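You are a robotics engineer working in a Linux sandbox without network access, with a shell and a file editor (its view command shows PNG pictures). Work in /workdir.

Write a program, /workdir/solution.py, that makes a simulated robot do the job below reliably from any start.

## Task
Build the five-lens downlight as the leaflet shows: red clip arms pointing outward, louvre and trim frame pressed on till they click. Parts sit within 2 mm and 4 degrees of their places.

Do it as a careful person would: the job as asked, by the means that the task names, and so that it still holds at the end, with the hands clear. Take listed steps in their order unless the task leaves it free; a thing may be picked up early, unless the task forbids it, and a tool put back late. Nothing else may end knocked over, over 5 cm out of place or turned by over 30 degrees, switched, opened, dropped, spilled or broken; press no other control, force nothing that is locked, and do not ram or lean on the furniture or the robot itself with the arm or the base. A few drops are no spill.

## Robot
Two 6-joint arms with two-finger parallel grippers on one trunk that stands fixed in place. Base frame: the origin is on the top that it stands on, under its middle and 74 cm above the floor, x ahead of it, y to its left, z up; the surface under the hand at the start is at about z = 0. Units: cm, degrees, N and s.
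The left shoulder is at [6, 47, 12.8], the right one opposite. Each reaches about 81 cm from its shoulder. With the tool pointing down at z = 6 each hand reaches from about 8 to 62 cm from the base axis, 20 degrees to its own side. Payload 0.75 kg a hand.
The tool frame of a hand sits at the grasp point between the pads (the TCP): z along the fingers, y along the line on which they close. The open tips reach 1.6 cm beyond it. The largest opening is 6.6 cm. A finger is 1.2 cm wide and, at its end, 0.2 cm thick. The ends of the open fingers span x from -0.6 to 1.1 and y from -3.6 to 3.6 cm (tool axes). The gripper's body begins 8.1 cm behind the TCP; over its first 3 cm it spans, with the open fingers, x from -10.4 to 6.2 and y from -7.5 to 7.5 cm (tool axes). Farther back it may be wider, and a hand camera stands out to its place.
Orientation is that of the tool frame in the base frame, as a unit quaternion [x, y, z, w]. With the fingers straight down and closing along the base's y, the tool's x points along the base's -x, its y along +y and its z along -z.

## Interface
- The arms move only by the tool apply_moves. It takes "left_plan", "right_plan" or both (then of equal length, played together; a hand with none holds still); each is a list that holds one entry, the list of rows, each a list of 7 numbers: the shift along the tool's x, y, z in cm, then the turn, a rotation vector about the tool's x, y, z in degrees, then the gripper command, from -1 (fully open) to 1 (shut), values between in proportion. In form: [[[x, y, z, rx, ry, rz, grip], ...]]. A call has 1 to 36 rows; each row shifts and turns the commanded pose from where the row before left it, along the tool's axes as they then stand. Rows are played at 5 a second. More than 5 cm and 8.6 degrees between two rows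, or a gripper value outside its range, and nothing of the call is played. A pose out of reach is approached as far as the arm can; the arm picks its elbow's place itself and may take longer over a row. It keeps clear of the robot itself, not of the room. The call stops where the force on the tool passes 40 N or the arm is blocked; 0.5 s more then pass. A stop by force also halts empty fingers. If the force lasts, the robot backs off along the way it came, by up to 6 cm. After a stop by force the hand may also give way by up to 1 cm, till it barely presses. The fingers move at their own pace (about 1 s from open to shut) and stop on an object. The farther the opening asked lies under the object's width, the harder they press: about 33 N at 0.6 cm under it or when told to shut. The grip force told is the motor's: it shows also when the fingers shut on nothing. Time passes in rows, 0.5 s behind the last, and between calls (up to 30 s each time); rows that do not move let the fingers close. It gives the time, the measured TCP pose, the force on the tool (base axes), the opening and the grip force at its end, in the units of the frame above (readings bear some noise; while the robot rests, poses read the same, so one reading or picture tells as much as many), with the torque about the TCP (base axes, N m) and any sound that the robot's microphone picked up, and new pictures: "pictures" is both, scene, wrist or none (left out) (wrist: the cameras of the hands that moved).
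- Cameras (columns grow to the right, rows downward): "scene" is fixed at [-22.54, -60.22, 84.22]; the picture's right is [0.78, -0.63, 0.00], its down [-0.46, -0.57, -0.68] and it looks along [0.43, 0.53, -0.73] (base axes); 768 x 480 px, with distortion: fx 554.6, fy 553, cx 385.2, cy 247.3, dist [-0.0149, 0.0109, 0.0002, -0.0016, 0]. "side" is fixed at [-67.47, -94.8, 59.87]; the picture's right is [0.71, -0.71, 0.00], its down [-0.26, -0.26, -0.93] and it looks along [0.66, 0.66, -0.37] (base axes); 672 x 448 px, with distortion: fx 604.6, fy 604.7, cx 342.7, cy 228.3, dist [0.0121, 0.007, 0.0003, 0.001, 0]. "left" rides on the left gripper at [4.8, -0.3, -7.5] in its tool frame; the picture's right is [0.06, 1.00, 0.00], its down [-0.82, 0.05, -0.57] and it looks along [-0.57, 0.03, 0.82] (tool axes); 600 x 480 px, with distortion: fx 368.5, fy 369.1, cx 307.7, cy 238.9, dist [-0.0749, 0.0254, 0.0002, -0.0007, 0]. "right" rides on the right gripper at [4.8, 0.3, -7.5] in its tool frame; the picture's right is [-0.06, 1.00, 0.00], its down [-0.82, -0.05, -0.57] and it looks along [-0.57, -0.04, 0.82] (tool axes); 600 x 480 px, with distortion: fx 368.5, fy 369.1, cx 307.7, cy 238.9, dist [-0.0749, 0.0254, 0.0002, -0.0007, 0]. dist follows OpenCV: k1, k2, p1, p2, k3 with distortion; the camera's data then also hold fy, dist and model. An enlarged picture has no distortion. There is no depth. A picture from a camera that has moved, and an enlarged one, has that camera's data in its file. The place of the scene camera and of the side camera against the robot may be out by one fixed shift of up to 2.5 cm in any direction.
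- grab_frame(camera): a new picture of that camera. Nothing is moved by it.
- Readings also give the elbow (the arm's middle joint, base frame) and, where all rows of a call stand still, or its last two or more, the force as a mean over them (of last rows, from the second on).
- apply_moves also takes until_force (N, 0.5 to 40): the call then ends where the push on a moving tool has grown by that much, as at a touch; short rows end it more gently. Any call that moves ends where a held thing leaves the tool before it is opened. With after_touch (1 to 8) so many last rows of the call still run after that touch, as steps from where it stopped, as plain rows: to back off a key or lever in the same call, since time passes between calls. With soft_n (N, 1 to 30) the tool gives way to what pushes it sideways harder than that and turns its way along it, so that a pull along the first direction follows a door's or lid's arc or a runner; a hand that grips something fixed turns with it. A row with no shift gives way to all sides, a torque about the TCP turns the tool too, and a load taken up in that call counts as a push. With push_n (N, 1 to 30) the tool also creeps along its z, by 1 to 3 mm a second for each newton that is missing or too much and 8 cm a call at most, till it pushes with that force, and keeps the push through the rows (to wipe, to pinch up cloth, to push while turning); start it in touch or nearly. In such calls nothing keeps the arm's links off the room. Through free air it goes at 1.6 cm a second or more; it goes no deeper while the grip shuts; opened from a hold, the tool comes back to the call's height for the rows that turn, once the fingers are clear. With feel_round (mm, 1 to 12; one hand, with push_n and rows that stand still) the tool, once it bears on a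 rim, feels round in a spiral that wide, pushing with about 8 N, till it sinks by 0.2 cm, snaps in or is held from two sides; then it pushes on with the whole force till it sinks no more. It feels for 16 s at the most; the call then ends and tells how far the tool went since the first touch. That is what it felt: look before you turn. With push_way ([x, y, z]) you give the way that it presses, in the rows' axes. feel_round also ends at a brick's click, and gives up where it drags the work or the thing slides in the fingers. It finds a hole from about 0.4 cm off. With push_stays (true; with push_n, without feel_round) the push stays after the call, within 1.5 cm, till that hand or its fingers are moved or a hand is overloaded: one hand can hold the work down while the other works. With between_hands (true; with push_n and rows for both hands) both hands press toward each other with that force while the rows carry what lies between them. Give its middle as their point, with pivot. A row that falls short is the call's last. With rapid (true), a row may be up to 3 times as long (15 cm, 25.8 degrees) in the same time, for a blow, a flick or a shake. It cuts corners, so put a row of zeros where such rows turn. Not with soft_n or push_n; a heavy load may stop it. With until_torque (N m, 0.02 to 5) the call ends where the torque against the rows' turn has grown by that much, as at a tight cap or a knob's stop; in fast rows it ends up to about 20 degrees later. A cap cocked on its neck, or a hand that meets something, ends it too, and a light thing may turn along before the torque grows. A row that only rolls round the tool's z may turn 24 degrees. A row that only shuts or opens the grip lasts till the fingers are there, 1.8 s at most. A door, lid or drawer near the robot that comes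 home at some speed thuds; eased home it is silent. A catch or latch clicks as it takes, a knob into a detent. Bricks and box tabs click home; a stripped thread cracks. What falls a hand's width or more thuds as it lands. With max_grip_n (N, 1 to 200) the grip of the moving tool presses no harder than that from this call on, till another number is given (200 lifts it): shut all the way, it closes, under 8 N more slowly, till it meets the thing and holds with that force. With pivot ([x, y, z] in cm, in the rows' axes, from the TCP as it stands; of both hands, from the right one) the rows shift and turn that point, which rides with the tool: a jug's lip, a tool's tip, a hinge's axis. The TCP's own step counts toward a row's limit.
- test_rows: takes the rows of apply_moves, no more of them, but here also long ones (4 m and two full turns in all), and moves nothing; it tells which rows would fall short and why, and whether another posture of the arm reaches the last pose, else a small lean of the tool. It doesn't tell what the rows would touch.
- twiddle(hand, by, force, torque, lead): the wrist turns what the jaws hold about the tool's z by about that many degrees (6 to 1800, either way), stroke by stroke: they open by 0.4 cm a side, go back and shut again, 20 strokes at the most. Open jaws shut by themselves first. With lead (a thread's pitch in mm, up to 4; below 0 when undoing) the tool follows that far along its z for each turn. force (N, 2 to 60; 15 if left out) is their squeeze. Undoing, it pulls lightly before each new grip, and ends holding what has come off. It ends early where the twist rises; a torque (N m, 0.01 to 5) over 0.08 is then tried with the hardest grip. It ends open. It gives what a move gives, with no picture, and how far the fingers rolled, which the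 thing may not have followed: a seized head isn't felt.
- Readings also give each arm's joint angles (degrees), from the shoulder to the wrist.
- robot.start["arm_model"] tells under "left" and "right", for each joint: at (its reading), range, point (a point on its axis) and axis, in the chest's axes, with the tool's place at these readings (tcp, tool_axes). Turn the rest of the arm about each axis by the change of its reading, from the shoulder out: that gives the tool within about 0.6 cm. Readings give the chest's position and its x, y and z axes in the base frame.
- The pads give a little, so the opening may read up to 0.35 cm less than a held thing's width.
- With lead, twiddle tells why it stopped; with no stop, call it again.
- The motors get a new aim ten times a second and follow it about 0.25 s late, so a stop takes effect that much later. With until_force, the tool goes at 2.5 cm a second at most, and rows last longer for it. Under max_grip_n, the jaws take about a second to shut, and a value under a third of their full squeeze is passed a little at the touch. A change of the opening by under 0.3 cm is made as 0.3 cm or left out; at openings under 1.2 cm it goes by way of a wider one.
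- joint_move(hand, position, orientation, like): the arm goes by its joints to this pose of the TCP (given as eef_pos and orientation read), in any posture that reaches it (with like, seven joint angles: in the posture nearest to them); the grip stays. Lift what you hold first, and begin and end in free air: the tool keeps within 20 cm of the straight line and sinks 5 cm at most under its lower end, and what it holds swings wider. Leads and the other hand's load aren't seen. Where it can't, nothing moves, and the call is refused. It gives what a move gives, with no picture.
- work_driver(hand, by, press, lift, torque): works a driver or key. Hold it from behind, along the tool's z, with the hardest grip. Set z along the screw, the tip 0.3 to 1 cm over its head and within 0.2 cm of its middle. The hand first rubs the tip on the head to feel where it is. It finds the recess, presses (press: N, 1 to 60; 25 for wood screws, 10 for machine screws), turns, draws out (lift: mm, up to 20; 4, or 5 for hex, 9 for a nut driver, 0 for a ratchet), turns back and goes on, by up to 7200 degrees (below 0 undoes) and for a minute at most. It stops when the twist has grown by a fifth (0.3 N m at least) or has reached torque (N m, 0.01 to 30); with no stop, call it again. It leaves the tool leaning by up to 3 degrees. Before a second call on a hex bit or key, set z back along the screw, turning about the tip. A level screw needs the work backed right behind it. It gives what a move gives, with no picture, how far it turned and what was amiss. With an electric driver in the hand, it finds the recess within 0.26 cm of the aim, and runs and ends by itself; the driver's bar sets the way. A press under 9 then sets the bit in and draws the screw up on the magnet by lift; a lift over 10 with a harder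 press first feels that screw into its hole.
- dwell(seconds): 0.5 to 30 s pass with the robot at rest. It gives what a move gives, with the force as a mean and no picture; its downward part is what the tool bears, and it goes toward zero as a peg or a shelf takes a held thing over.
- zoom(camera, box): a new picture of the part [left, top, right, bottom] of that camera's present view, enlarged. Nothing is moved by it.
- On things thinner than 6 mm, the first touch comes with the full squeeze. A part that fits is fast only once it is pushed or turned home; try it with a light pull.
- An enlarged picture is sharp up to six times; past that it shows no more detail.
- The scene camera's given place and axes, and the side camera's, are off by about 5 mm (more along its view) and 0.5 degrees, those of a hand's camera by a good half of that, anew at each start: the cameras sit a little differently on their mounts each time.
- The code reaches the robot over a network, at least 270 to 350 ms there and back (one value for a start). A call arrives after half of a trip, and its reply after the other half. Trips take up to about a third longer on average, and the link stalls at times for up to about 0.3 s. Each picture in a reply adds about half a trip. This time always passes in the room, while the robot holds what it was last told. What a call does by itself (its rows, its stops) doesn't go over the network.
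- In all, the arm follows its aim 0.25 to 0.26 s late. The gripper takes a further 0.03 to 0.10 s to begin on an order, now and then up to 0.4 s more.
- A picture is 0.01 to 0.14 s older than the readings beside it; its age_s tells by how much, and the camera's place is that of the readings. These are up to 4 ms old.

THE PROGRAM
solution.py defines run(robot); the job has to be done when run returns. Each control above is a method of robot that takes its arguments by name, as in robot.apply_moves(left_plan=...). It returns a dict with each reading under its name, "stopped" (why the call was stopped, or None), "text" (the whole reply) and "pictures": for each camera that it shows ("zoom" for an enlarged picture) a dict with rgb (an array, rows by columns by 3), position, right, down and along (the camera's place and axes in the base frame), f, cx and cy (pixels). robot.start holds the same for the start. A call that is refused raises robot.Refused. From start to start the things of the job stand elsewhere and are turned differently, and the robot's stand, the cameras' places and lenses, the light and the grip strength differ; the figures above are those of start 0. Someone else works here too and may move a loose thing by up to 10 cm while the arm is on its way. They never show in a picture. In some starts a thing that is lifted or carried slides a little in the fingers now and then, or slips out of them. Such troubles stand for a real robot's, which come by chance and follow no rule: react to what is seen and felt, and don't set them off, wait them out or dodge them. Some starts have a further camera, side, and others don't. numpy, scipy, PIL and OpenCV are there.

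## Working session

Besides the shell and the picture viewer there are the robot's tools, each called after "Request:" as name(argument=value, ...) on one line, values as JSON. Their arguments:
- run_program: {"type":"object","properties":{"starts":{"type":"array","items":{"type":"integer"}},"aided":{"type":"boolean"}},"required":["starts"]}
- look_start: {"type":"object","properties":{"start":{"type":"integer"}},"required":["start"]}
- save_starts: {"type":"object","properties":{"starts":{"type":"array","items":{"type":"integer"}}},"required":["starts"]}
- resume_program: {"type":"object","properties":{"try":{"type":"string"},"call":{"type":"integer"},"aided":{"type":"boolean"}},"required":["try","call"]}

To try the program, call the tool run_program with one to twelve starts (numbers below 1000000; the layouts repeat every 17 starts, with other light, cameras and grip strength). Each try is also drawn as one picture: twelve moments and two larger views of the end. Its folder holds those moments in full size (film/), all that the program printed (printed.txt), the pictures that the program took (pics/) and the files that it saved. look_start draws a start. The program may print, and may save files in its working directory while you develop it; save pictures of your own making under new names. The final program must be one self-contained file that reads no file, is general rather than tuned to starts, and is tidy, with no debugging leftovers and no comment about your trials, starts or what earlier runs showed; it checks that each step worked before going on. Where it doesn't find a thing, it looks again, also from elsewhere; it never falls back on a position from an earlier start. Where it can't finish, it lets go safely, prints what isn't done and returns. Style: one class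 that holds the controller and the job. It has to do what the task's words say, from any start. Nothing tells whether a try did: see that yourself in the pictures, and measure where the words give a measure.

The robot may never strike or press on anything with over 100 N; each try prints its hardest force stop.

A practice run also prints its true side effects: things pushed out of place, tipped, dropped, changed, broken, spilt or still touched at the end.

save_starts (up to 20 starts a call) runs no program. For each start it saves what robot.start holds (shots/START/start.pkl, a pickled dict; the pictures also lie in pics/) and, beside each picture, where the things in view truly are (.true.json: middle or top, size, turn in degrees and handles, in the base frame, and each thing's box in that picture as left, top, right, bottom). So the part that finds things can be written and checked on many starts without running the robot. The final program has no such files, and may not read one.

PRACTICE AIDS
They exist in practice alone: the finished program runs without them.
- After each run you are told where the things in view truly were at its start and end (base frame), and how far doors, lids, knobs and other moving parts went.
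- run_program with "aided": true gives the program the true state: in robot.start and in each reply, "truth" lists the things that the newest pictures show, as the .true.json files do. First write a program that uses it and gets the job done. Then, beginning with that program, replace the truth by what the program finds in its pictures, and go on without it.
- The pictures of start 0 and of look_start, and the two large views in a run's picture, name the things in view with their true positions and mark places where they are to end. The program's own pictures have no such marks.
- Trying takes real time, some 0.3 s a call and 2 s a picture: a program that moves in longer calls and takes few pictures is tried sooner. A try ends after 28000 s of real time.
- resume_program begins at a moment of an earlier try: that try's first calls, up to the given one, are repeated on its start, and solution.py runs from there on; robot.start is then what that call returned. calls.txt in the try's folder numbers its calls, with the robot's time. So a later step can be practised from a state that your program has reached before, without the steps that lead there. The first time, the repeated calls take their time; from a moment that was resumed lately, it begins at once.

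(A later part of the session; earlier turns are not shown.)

View /workdir/v/a.png

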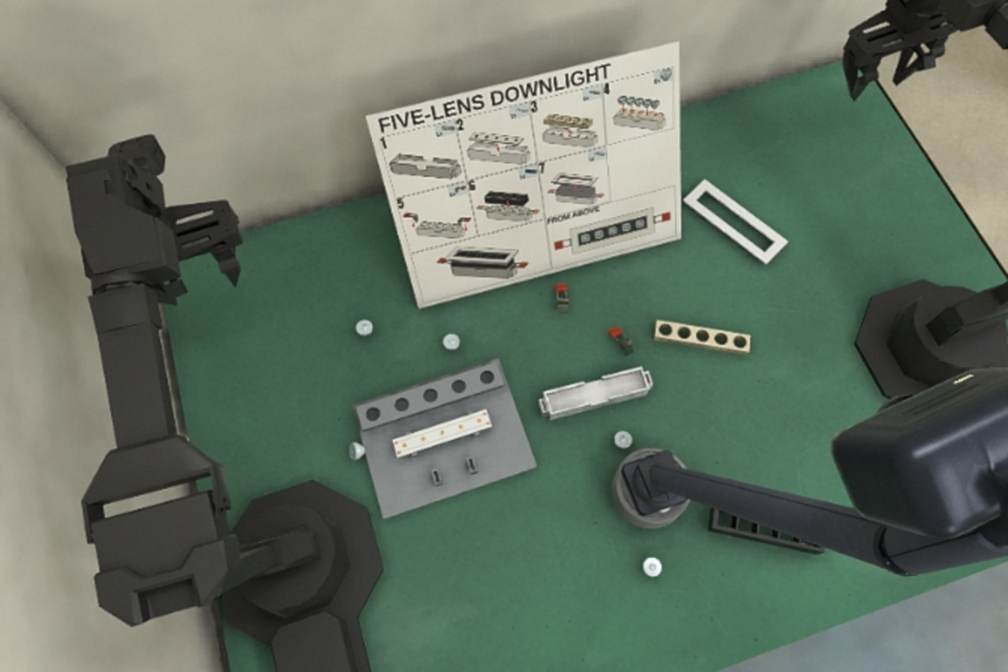

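```bash
cd /workdir && wc -l dev/src/* && cat dev/src/a_head.py dev/src/b_shapes.py
```

```text
   173 dev/src/a_head.py
   251 dev/src/b_shapes.py
   195 dev/src/c_vision.py
   194 dev/src/d_search.py
   282 dev/src/e_motion.py
   287 dev/src/f_sight.py
   144 dev/src/g_plan.py
   509 dev/src/h_job.py
  2035 total
"""Assemble the five-lens downlight with two arms and their hand cameras.

Lengths are in cm, angles in degrees, and poses are 4 x 4 matrices in the base
frame.  A hand's pose is that of its pinch frame: the origin lies between the
very ends of the fingers, z points up to the wrist and x towards the camera.
A part's frame has x along its length and z up, as it stands in the product.
"""
import re
from contextlib import suppress
from dataclasses import dataclass
from functools import lru_cache
from itertools import product
from types import SimpleNamespace

import cv2
import numpy as np
from numpy.linalg import inv, norm
from scipy.linalg import null_space
from scipy.spatial import ConvexHull
from scipy.spatial.transform import Rotation

X, Y, Z = 0, 1, 2
HANDS = ("left", "right")


# ---------------------------------------------------------------- rigid motions

def shift(x=0.0, y=0.0, z=0.0):
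    pose = np.eye(4)
    pose[:3, 3] = x, y, z
    return pose


def turn(axis, degrees):
    """A turn about X, Y or Z, or a stack of them for an array of angles."""
    angle = np.radians(degrees)
    pose = np.tile(np.eye(4), np.shape(angle) + (1, 1))
    i, j = (axis + 1) % 3, (axis + 2) % 3
    pose[..., i, i] = pose[..., j, j] = np.cos(angle)
    pose[..., j, i] = np.sin(angle)
    pose[..., i, j] = -np.sin(angle)
    return pose


def moved(pose, step):
    """The pose after a shift and a turn about its origin, both in base axes."""
    result = shift(*(pose[:3, 3] + step[:3]))
    result[:3, :3] = Rotation.from_rotvec(step[3:], degrees=True).as_matrix() @ pose[:3, :3]
    return result


def between(start, end):
    """The step for which moved(start, step) is end."""
    rotation = Rotation.from_matrix(end[:3, :3] @ start[:3, :3].T)
    return np.r_[end[:3, 3] - start[:3, 3], rotation.as_rotvec(degrees=True)]


def seen_from(frame, pose):
    """The step from frame to pose, in the frame's own axes."""
    return between(np.eye(4), inv(frame) @ pose)


def carry(pose, points):
    """Points of a frame (or of a stack of frames) in the outer frame."""
    return points @ np.swapaxes(pose[..., :3, :3], -1, -2) + pose[..., None, :3, 3]


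def tilt_of(pose):
    return np.degrees(np.arccos(np.clip(pose[..., 2, 2], -1, 1)))


def heading_of(pose):
    return np.degrees(np.arctan2(pose[1, 0], pose[0, 0]))


def standing(x, y, heading, z=0.0):
    return shift(x, y, z) @ turn(Z, heading)


# ------------------------------------------------------------------------- arms

SHOULDER = {"left": (6.0, 47.0, 12.8), "right": (6.0, -47.0, 12.8)}
ELBOW = (6.0, 0.0, 30.0)
FOREARM = 30.0
TOOL_TO_PINCH = shift(0.365, 0, 1.65) @ turn(X, 180)
WRIST_TO_PINCH = shift(19.97) @ turn(Y, 90) @ TOOL_TO_PINCH
# Turned further inwards than this, the waist brings the arm against its own foot.
JOINT_LOW = {"left": [-75, -60, -68, -150, 12, -171], "right": [-48, -60, -68, -150, 12, -171]}
JOINT_HIGH = {"left": [48, 68, 84, 150, 123, 171], "right": [75, 68, 84, 150, 123, 171]}
DEAD_BAND = np.array([0.33, 0.7, 0.5, 0.1, 0.1, 0.3])  # lost to friction, each way
STIFFNESS = np.array([43.0, 265.0, 227.0, 10.0, 37.0, 10.0])  # N m per radian
FULL_GAP = 6.6

# Balls (x, y, z, radius) that cover the links, each in its link's frame.
UPPER_ARM_BALLS = np.array([[0, 0, z, 4.5] for z in (10, 16, 22)]
                           + [[x, y, 30, 3.2] for x in (0.5, 6) for y in (-2.5, 2.5)])
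FOREARM_BALLS = np.array([[x, 0, 0, 4.0] for x in (5, 10, 15, 20, 25, 30)])
GRIPPER_BALLS = np.array(
    [[-0.4, y, 12.0, 2.7] for y in (-5, -2, 2, 5)]
    + [[x, y, 12.2, 2.7] for x in (-4.5, -8.2) for y in (-1.5, 1.5)]
    + [[4.0, 0, 11.0, 2.2], [-0.4, 0, 16.5, 3.5], [-5.0, 0, 16.0, 3.0]])


def link_poses(hand, joints):
    """Poses of upper arm, forearm and hand for one posture or a stack of them."""
    q = np.moveaxis(joints, -1, 0)
    upper = shift(*SHOULDER[hand]) @ turn(Z, q[0]) @ turn(Y, q[1])
    fore = upper @ shift(*ELBOW) @ turn(Y, q[2])
    wrist = fore @ shift(FOREARM) @ turn(X, q[3]) @ turn(Y, q[4]) @ turn(X, q[5])
    return upper, fore, wrist @ WRIST_TO_PINCH


def hand_pose(hand, joints):
    return link_poses(hand, joints)[2]


def posture(hand, pose, reached=False):
    """Elbow-up joint angles for hand poses; NaN where they are out of reach, unless
    the arm is known to have reached them."""
    wrist = pose @ inv(WRIST_TO_PINCH)
    x, y, z = np.moveaxis(wrist[..., :3, 3] - SHOULDER[hand], -1, 0)
    out, upper = np.hypot(x, y), norm(ELBOW)
    span = np.hypot(out, z)
    cosine = (upper ** 2 + span ** 2 - FOREARM ** 2) / (2 * upper * span)
    rise = np.arctan2(z, out) + np.arccos(np.where(cosine < 1, cosine, 1 if reached else np.nan))
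    waist = np.degrees(np.arctan2(y, x))
    shoulder = np.degrees(np.arctan2(ELBOW[2], ELBOW[0]) - rise)
    dip = -np.degrees(np.arctan2(z - upper * np.sin(rise), out - upper * np.cos(rise)))
    m = turn(Y, -dip) @ turn(Z, -waist) @ wrist
    angles = [np.arctan2(m[..., 1, 0], -m[..., 2, 0]), np.arccos(np.clip(m[..., 0, 0], -1, 1)),
              np.arctan2(m[..., 0, 1], m[..., 0, 2])]
    return np.stack([waist, shoulder, dip - shoulder, *np.degrees(angles)], -1)


def joint_room(hand, joints):
    """Degrees left to the nearest joint limit; negative beyond it or out of reach."""
    room = np.minimum(joints - JOINT_LOW[hand], JOINT_HIGH[hand] - joints).min(-1)
    return np.nan_to_num(room, nan=-1.0)


def jacobian(hand, joints):
    """The hand's step for one degree of each joint."""
    poses = hand_pose(hand, joints + np.vstack([np.zeros(6), np.eye(6) * 1e-3]))
    return np.array([between(poses[0], pose) for pose in poses[1:]]).T * 1e3


def placed_balls(pose, balls):
    centres = carry(pose, balls[:, :3])
    return np.concatenate([centres, np.broadcast_to(balls[:, 3:], centres[..., :1].shape)], -1)


def arm_balls(hand, joints, extra=None):
    """Balls that cover an arm, and extra ones that ride in its hand."""
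    riding = GRIPPER_BALLS if extra is None else np.vstack([GRIPPER_BALLS, extra])
    links = zip(link_poses(hand, joints), (UPPER_ARM_BALLS, FOREARM_BALLS, riding))
    return np.concatenate([placed_balls(pose, balls) for pose, balls in links], -2)


def finger_corners(gap, side, low, high):
    """Corners of a stretch of a finger, which widens towards the wrist."""
    return np.array([[x, side * (gap / 2 + y), z] for z in (low, high)
                     for x in (-0.505 - 0.164 * z, 0.505 + 0.229 * z)
                     for y in (0, 0.15 + 0.327 * z)])


def finger_balls(gap):
    """Small balls that line both fingers."""
    balls = []
    for side, z in product((1, -1), (0.1, 0.5, 1.0, 1.7, 2.6, 4.0, 6.0, 8.0)):
        radius = min(0.08 + 0.165 * z, 1.0)
        for x in np.linspace(radius - 0.505 - 0.164 * z, 0.505 + 0.229 * z - radius, 3):
            balls.append([x, side * (gap / 2 + radius), z, radius])
    return np.array(balls)


# ----------------------------------------------------------------------- shapes

WHITE, BLACK, BEIGE, YELLOW, RED, STEEL, SHADE, GREY, GREEN, DARK, GLASS = range(11)
PALETTE = np.array([[235, 232, 225], [84, 82, 82], [225, 205, 155], [240, 180, 40], [225, 65, 45],
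                    [92, 88, 80], [95, 95, 85], [140, 138, 140], [74, 110, 87], [30, 30, 30],
                    [170, 172, 172]], float)
PITCH = 2.7
STATIONS = PITCH * np.arange(-2, 3)
SIDES = (1, -1)


def box(x0, x1, y0, y1, z0, z1):
    return np.array(list(product((x0, x1), (y0, y1), (z0, z1))), float)


def cone(bottom_radius, top_radius, z0, z1, x=0.0, facets=20):
    angle = np.arange(facets) * 2 * np.pi / facets
    circle = np.c_[np.cos(angle), np.sin(angle), 0 * angle] * 2 / (1 + np.cos(np.pi / facets))
    return np.vstack([circle * bottom_radius + [x, 0, z0], circle * top_radius + [x, 0, z1]])


def walls(outer, inner, z0, z1):
    """Four boxes that frame an opening; outer and inner are half length and half width."""
    (x, y), (a, b) = outer, inner
    return ([box(-x, x, s * b, s * y, z0, z1) for s in SIDES]
            + [box(s * a, s * x, -b, b, z0, z1) for s in SIDES])


def painted(colour, solids):
    return [(corners, colour) for corners in solids]


def body_solids():
    solids = [box(-7.2, 7.2, -1.7, 1.7, 0, 1.77)]
    for end in SIDES:
        solids.append(box(end * 7.02, end * 7.2, -1.7, 1.7, 1.77, 2.8))
        solids += [box(end * 1.3, end * 7.02, s * 1.52, s * 1.7, 1.77, 2.8) for s in SIDES]
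        solids += [wall + [end * 7.65, 0, 0] for wall in walls((0.45, 1.03), (0.16, 0.74), 0, 2.06)]
    return painted(WHITE, solids)


def board_solids():
    diodes = [cone(0.28, 0.28, 0.16, 0.29, x, 10) for x in STATIONS]
    return painted(WHITE, [box(-6.8, 6.8, -1.3, 1.3, 0, 0.16)]) + painted(YELLOW, diodes)


def carrier_solids():
    holes = [cone(0.975, 0.975, 1.29, 1.303, x) for x in STATIONS]
    return painted(BEIGE, [box(-6.85, 6.85, -1.35, 1.35, 0, 1.3)]) + painted(SHADE, holes)


def lens_solids():
    return painted(GLASS, [cone(1.19, 1.18, 0.98, 1.6), cone(0.47, 0.95, 0, 0.98)])


def clip_solids():
    arm = shift(z=0.38) @ turn(Y, -5)
    sleeve = np.vstack([box(1.91, 3.51, -0.85, 0.85, -0.09, 0.09),
                        box(1.99, 3.43, -0.77, 0.77, -0.18, 0.18)])
    wires = [carry(arm, box(0.2, 1.91, s * 0.57, s * 0.72, -0.075, 0.075)) for s in SIDES]
    coil = carry(turn(X, 90), cone(0.48, 0.48, -0.8, 0.8, facets=14))
    blade = box(-0.38, -0.18, -0.7, 0.7, -1.82, -0.38)
    return painted(RED, [carry(arm, sleeve)]) + painted(STEEL, [coil, blade] + wires)


def louvre_solids():
    def ribs(opening, z):
        """The sides and cross pieces between the five funnels, cut at a height."""
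        ends = np.r_[-7.2, (STATIONS[:, None] + [-opening, opening]).ravel(), 7.2].reshape(-1, 2)
        return ([box(-7.2, 7.2, s * opening, s * 1.7, z, z) for s in SIDES]
                + [box(*span, -opening, opening, z, z) for span in ends])

    funnels = [np.vstack(cuts) for cuts in zip(ribs(0.895, 1.2), ribs(1.245, 2.6))]
    return painted(BLACK, walls((7.2, 1.7), (6.9, 1.4), 0, 1.2) + funnels)


def trim_solids():
    return painted(WHITE, walls((8.15, 2.7), (6.65, 1.25), 0.92, 1.2)
                   + walls((7.45, 1.95), (7.25, 1.75), 0, 0.92))


def kit_solids():
    solids = [box(-11, 11, -8.5, 8.5, 0, 0.6), box(-10.3, 10.3, 4.0, 7.65, 0.6, 1.7)]
    solids += [box(s * 1.9, s * 2.8, -6.6, -4.5, 0.6, 1.9) for s in SIDES]
    solids += [box(s * 4.1, s * 4.9, -1.9, 1.9, 0.6, 1.5) for s in SIDES]
    holes = [cone(1.0, 1.0, 1.69, 1.703, x, 14) + [0, 5.83, 0] for x in 4.22 * np.arange(-2, 3)]
    return painted(GREY, solids) + painted(SHADE, holes)


def leaflet_solids():
    return painted(WHITE, [carry(turn(Y, 27.2), box(0, 0.1, -21, 21, 0, 29.7))])


SOLIDS = {"body": body_solids, "board": board_solids, "carrier": carrier_solids,
          "lens": lens_solids, "clip": clip_solids, "louvre": louvre_solids,
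          "trim": trim_solids, "kit": kit_solids, "leaflet": leaflet_solids}


def make_shape(solids, spacing=0.2, stations=False):
    """Faces of convex solids for ray casting, and points along their edges."""
    planes, colours, owners, marks = [], [], [], []
    for number, (corners, colour) in enumerate(solids):
        hull = ConvexHull(corners)
        _, first, face = np.unique(hull.equations.round(5) + 0.0, axis=0,
                                   return_index=True, return_inverse=True)
        planes.append(hull.equations[first])
        colours += [colour] * len(first)
        owners += [number] * len(first)
        for i, k in product(range(len(hull.simplices)), range(3)):
            j = hull.neighbors[i, k]
            if j > i and face[i] != face[j]:
                a, b = corners[np.delete(hull.simplices[i], k)]
                count = max(1, round(norm(b - a) / spacing))
                sides = np.r_[(b - a) / norm(b - a), hull.equations[i, :3], hull.equations[j, :3]]
                marks += [np.r_[a + (b - a) * (n + 0.5) / count, sides] for n in range(count)]
    marks, owners = np.array(marks), np.array(owners)
    corners = np.vstack([corners for corners, _ in solids])
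    return SimpleNamespace(
        solids=solids, planes=np.vstack(planes), colours=np.array(colours), owners=owners, corners=corners,
        points=marks[:, :3], tangents=marks[:, 3:6], normals=(marks[:, 6:9], marks[:, 9:]),
        low=corners.min(0), high=corners.max(0), stations=stations)


@lru_cache
def shape_of(kind):
    spacing = {"lens": 0.1, "clip": 0.07, "kit": 0.5, "leaflet": 1.0}.get(kind, 0.2)
    return make_shape(SOLIDS[kind](), spacing, kind in ("board", "carrier", "louvre"))


def assembled(parts):
    """The shape of the body with parts in their seats."""
    added = [(carry(part.seat, corners), colour) for part in parts for corners, colour in shape_of(part.kind).solids]
    return make_shape(shape_of("body").solids + added, 0.15, bool(parts))


def finger_shape(gap, spacing):
    return make_shape(painted(DARK, [finger_corners(gap, side, 0, 4) for side in SIDES]), spacing)


def cast(shape, pose, origin, rays):
    """Where rays first meet a shape, in ray lengths, and the faces that they meet."""
    planes = shape.planes @ inv(pose)
    above = planes @ np.r_[origin, 1] + 1e-9
    order = np.lexsort((above < 0, shape.owners))  # solid by solid, the front faces first
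    nearness = np.float32(planes[order, :3] / -above[order, None]) @ np.float32(rays.T)
    ends = np.cumsum(np.bincount(2 * shape.owners + (above < 0)))
    best, faces = np.full(len(rays), 1e-9, np.float32), np.zeros(len(rays), int)
    for front, back, end in zip([0, *ends[1::2]], ends[::2], ends[1::2]):
        if back > front:
            entry = nearness[front:back].min(0)
            hit = np.flatnonzero(entry > np.maximum(nearness[back:end].max(0), best))
            best[hit], faces[hit] = entry[hit], front + nearness[front:back, hit].argmin(0)
    return np.where(best > 1e-8, 1 / best, np.inf), order[faces]


# The seats of the parts in the body's frame, in the leaflet's order.
SEATS = {"board": [shift(z=1.8)], "carrier": [shift(z=1.98)],
         "lens": [shift(x, 0, 2.32) for x in STATIONS],
         "clip": [turn(Z, angle) @ shift(7.95, 0, 2.6) for angle in (0, 180)],
         "louvre": [shift(z=2.8)], "trim": [shift(z=4.48)]}
ENTRY = {"board": 1.08, "carrier": 0.92, "lens": 1.03, "clip": 1.32, "louvre": 0.95, "trim": 0.92}
CARRIER_TOP = 3.28
SMALL = ("lens", "clip")
PRESSED = {"louvre": 2.75, "trim": 3.0}  # the opening at which the fingertips bear on the rim
WIDTH = {"body": 3.4, "board": 2.6, "carrier": 2.7, "lens": 2.4, "clip": 1.6, "louvre": 3.4, "trim": 5.4}
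# The point of a part that the pads close on (x, z), and how far the fingertips reach past it.
PINCH = {"body": (0, 1.15, 0.6), "board": (0, 0.08, 0.58), "carrier": (0, 0.78, 0.5),
         "lens": (0, 1.31, 0.52), "clip": (0.12, 0, 0.45), "louvre": (0, 1.6, 0.7), "trim": (0, 1.06, 0.8)}
# How the hand may lean along a part for the fingers to stay clear as it is fitted.
LEAN = {"body": (-60, 60), "board": (-15, 15), "carrier": (-15, 15), "lens": (-30, 30),
        "clip": (-5, 25), "louvre": (-10, 10), "trim": (-10, 10)}


def resting(kind, attitude):
    """A part's pose when it lies on level ground in that attitude."""
    return shift(z=-carry(attitude, shape_of(kind).corners)[:, 2].min()) @ attitude


def on_stands(kind, pose):
    """Whether this is the LED board, lying on the two stands of the kitting board."""
    return kind == "board" and 1.0 < pose[2, 3] < 2.2 and tilt_of(pose) < 5


@lru_cache
def bounds_of(kind):
    """Convex hulls, as planes, that together enclose a thing."""
    shape = shape_of(kind)
    groups = [box(*np.c_[shape.low, shape.high].ravel())]
    if kind == "kit":
        groups = [corners for corners, colour in shape.solids if colour == GREY]
    elif kind == "leaflet":
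        groups = [np.vstack([shape.corners, box(19, 19.3, -21, 21, 0, 0.1)])]
    return [np.unique(ConvexHull(corners).equations.round(5), axis=0) for corners in groups]


@lru_cache
def part_balls(kind):
    """A row of balls that covers a part."""
    shape = shape_of(kind)
    _, y, z = (shape.low + shape.high) / 2
    radius = norm((shape.high - shape.low)[1:]) / 2
    ends = shape.low[0] + radius / 2, shape.high[0] - radius / 2
    return np.array([[x, y, z, radius] for x in np.linspace(*ends, 7)])


def symmetries(kind, seated=False):
    """Turns that leave a part as it is; in its seat, those that leave room for the fingers."""
    if kind == "lens":
        return turn(Z, np.array([0, 20, -20, 180, 200, 160]) if seated else np.arange(0, 360, 15))
    return turn(Z, np.array([0] if kind == "clip" else [0, 180]))


@lru_cache
def grasps(kind):
    """Hand poses in a part's frame, and how awkward each is."""
    x, z, depth = PINCH[kind]
    slides = (0,) if kind in SMALL else (0, 2.5, -2.5, 4.5, -4.5, 5.8, -5.8)
    leans = range(-75, 61, 5) if kind == "clip" else range(-60, 61, 10)
    flips = (0, 180) if kind == "clip" else (0,)
    square = product(slides, leans, flips, (0,), (depth, 0.1) if kind == "board" else (depth,))
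    rolled = product(slides[:1] + slides[-2:], range(-60, 61, 20), flips, (-32, -24, -16, 16, 24, 32), (depth,))
    poses, costs = [], []
    for slide, lean, flip, roll, past in dict.fromkeys([*square, *rolled]):
        poses.append(shift(x + slide, 0, z) @ turn(Y, lean) @ turn(X, roll) @ turn(Z, flip) @ shift(z=-past))
        costs.append(abs(slide) / 2 + abs(lean) / (4 if kind in PRESSED else 10) + flip / 90
                     + abs(roll) + 20 * (depth - past))
    return np.array(poses), np.array(costs)


def squared(kind, in_hand):
    """A part's pose in the hand once the pads have turned it square and centred it."""
    pivot = shift(z=PINCH[kind][2])
    pose = pivot.copy()
    pose[:3, :3] = Rotation.align_vectors([0, np.sign(in_hand[Y, Y]), 0], in_hand[:3, Y])[0].as_matrix()
    pose = pose @ inv(pivot) @ in_hand
    pose[Y, 3] = 0.0
    return pose


def suits(kind, grasp, spare=0.0):
    """Whether a part can be fitted with that grasp; spare widens the limits."""
    x, z, depth = PINCH[kind]
    pinched = (grasp @ shift(z=depth))[..., :3, 3] - [x, 0, z]
    lean = np.degrees(np.arctan2(grasp[..., 0, 2], grasp[..., 2, 2]))
    low, high = LEAN[kind]
    return ((np.abs(pinched[..., 0]) < 0.01 + (0.3 if kind in SMALL else 0.6) * spare)
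            & (pinched[..., 2] > -0.01 - 0.45 * spare) & (pinched[..., 2] < depth - 0.05)
            & (norm(grasp[..., ::2, Y], axis=-1) < 0.01 + 0.12 * spare)
            & (lean > low - 0.1 - 7 * spare) & (lean < high + 0.1 + 7 * spare))
```

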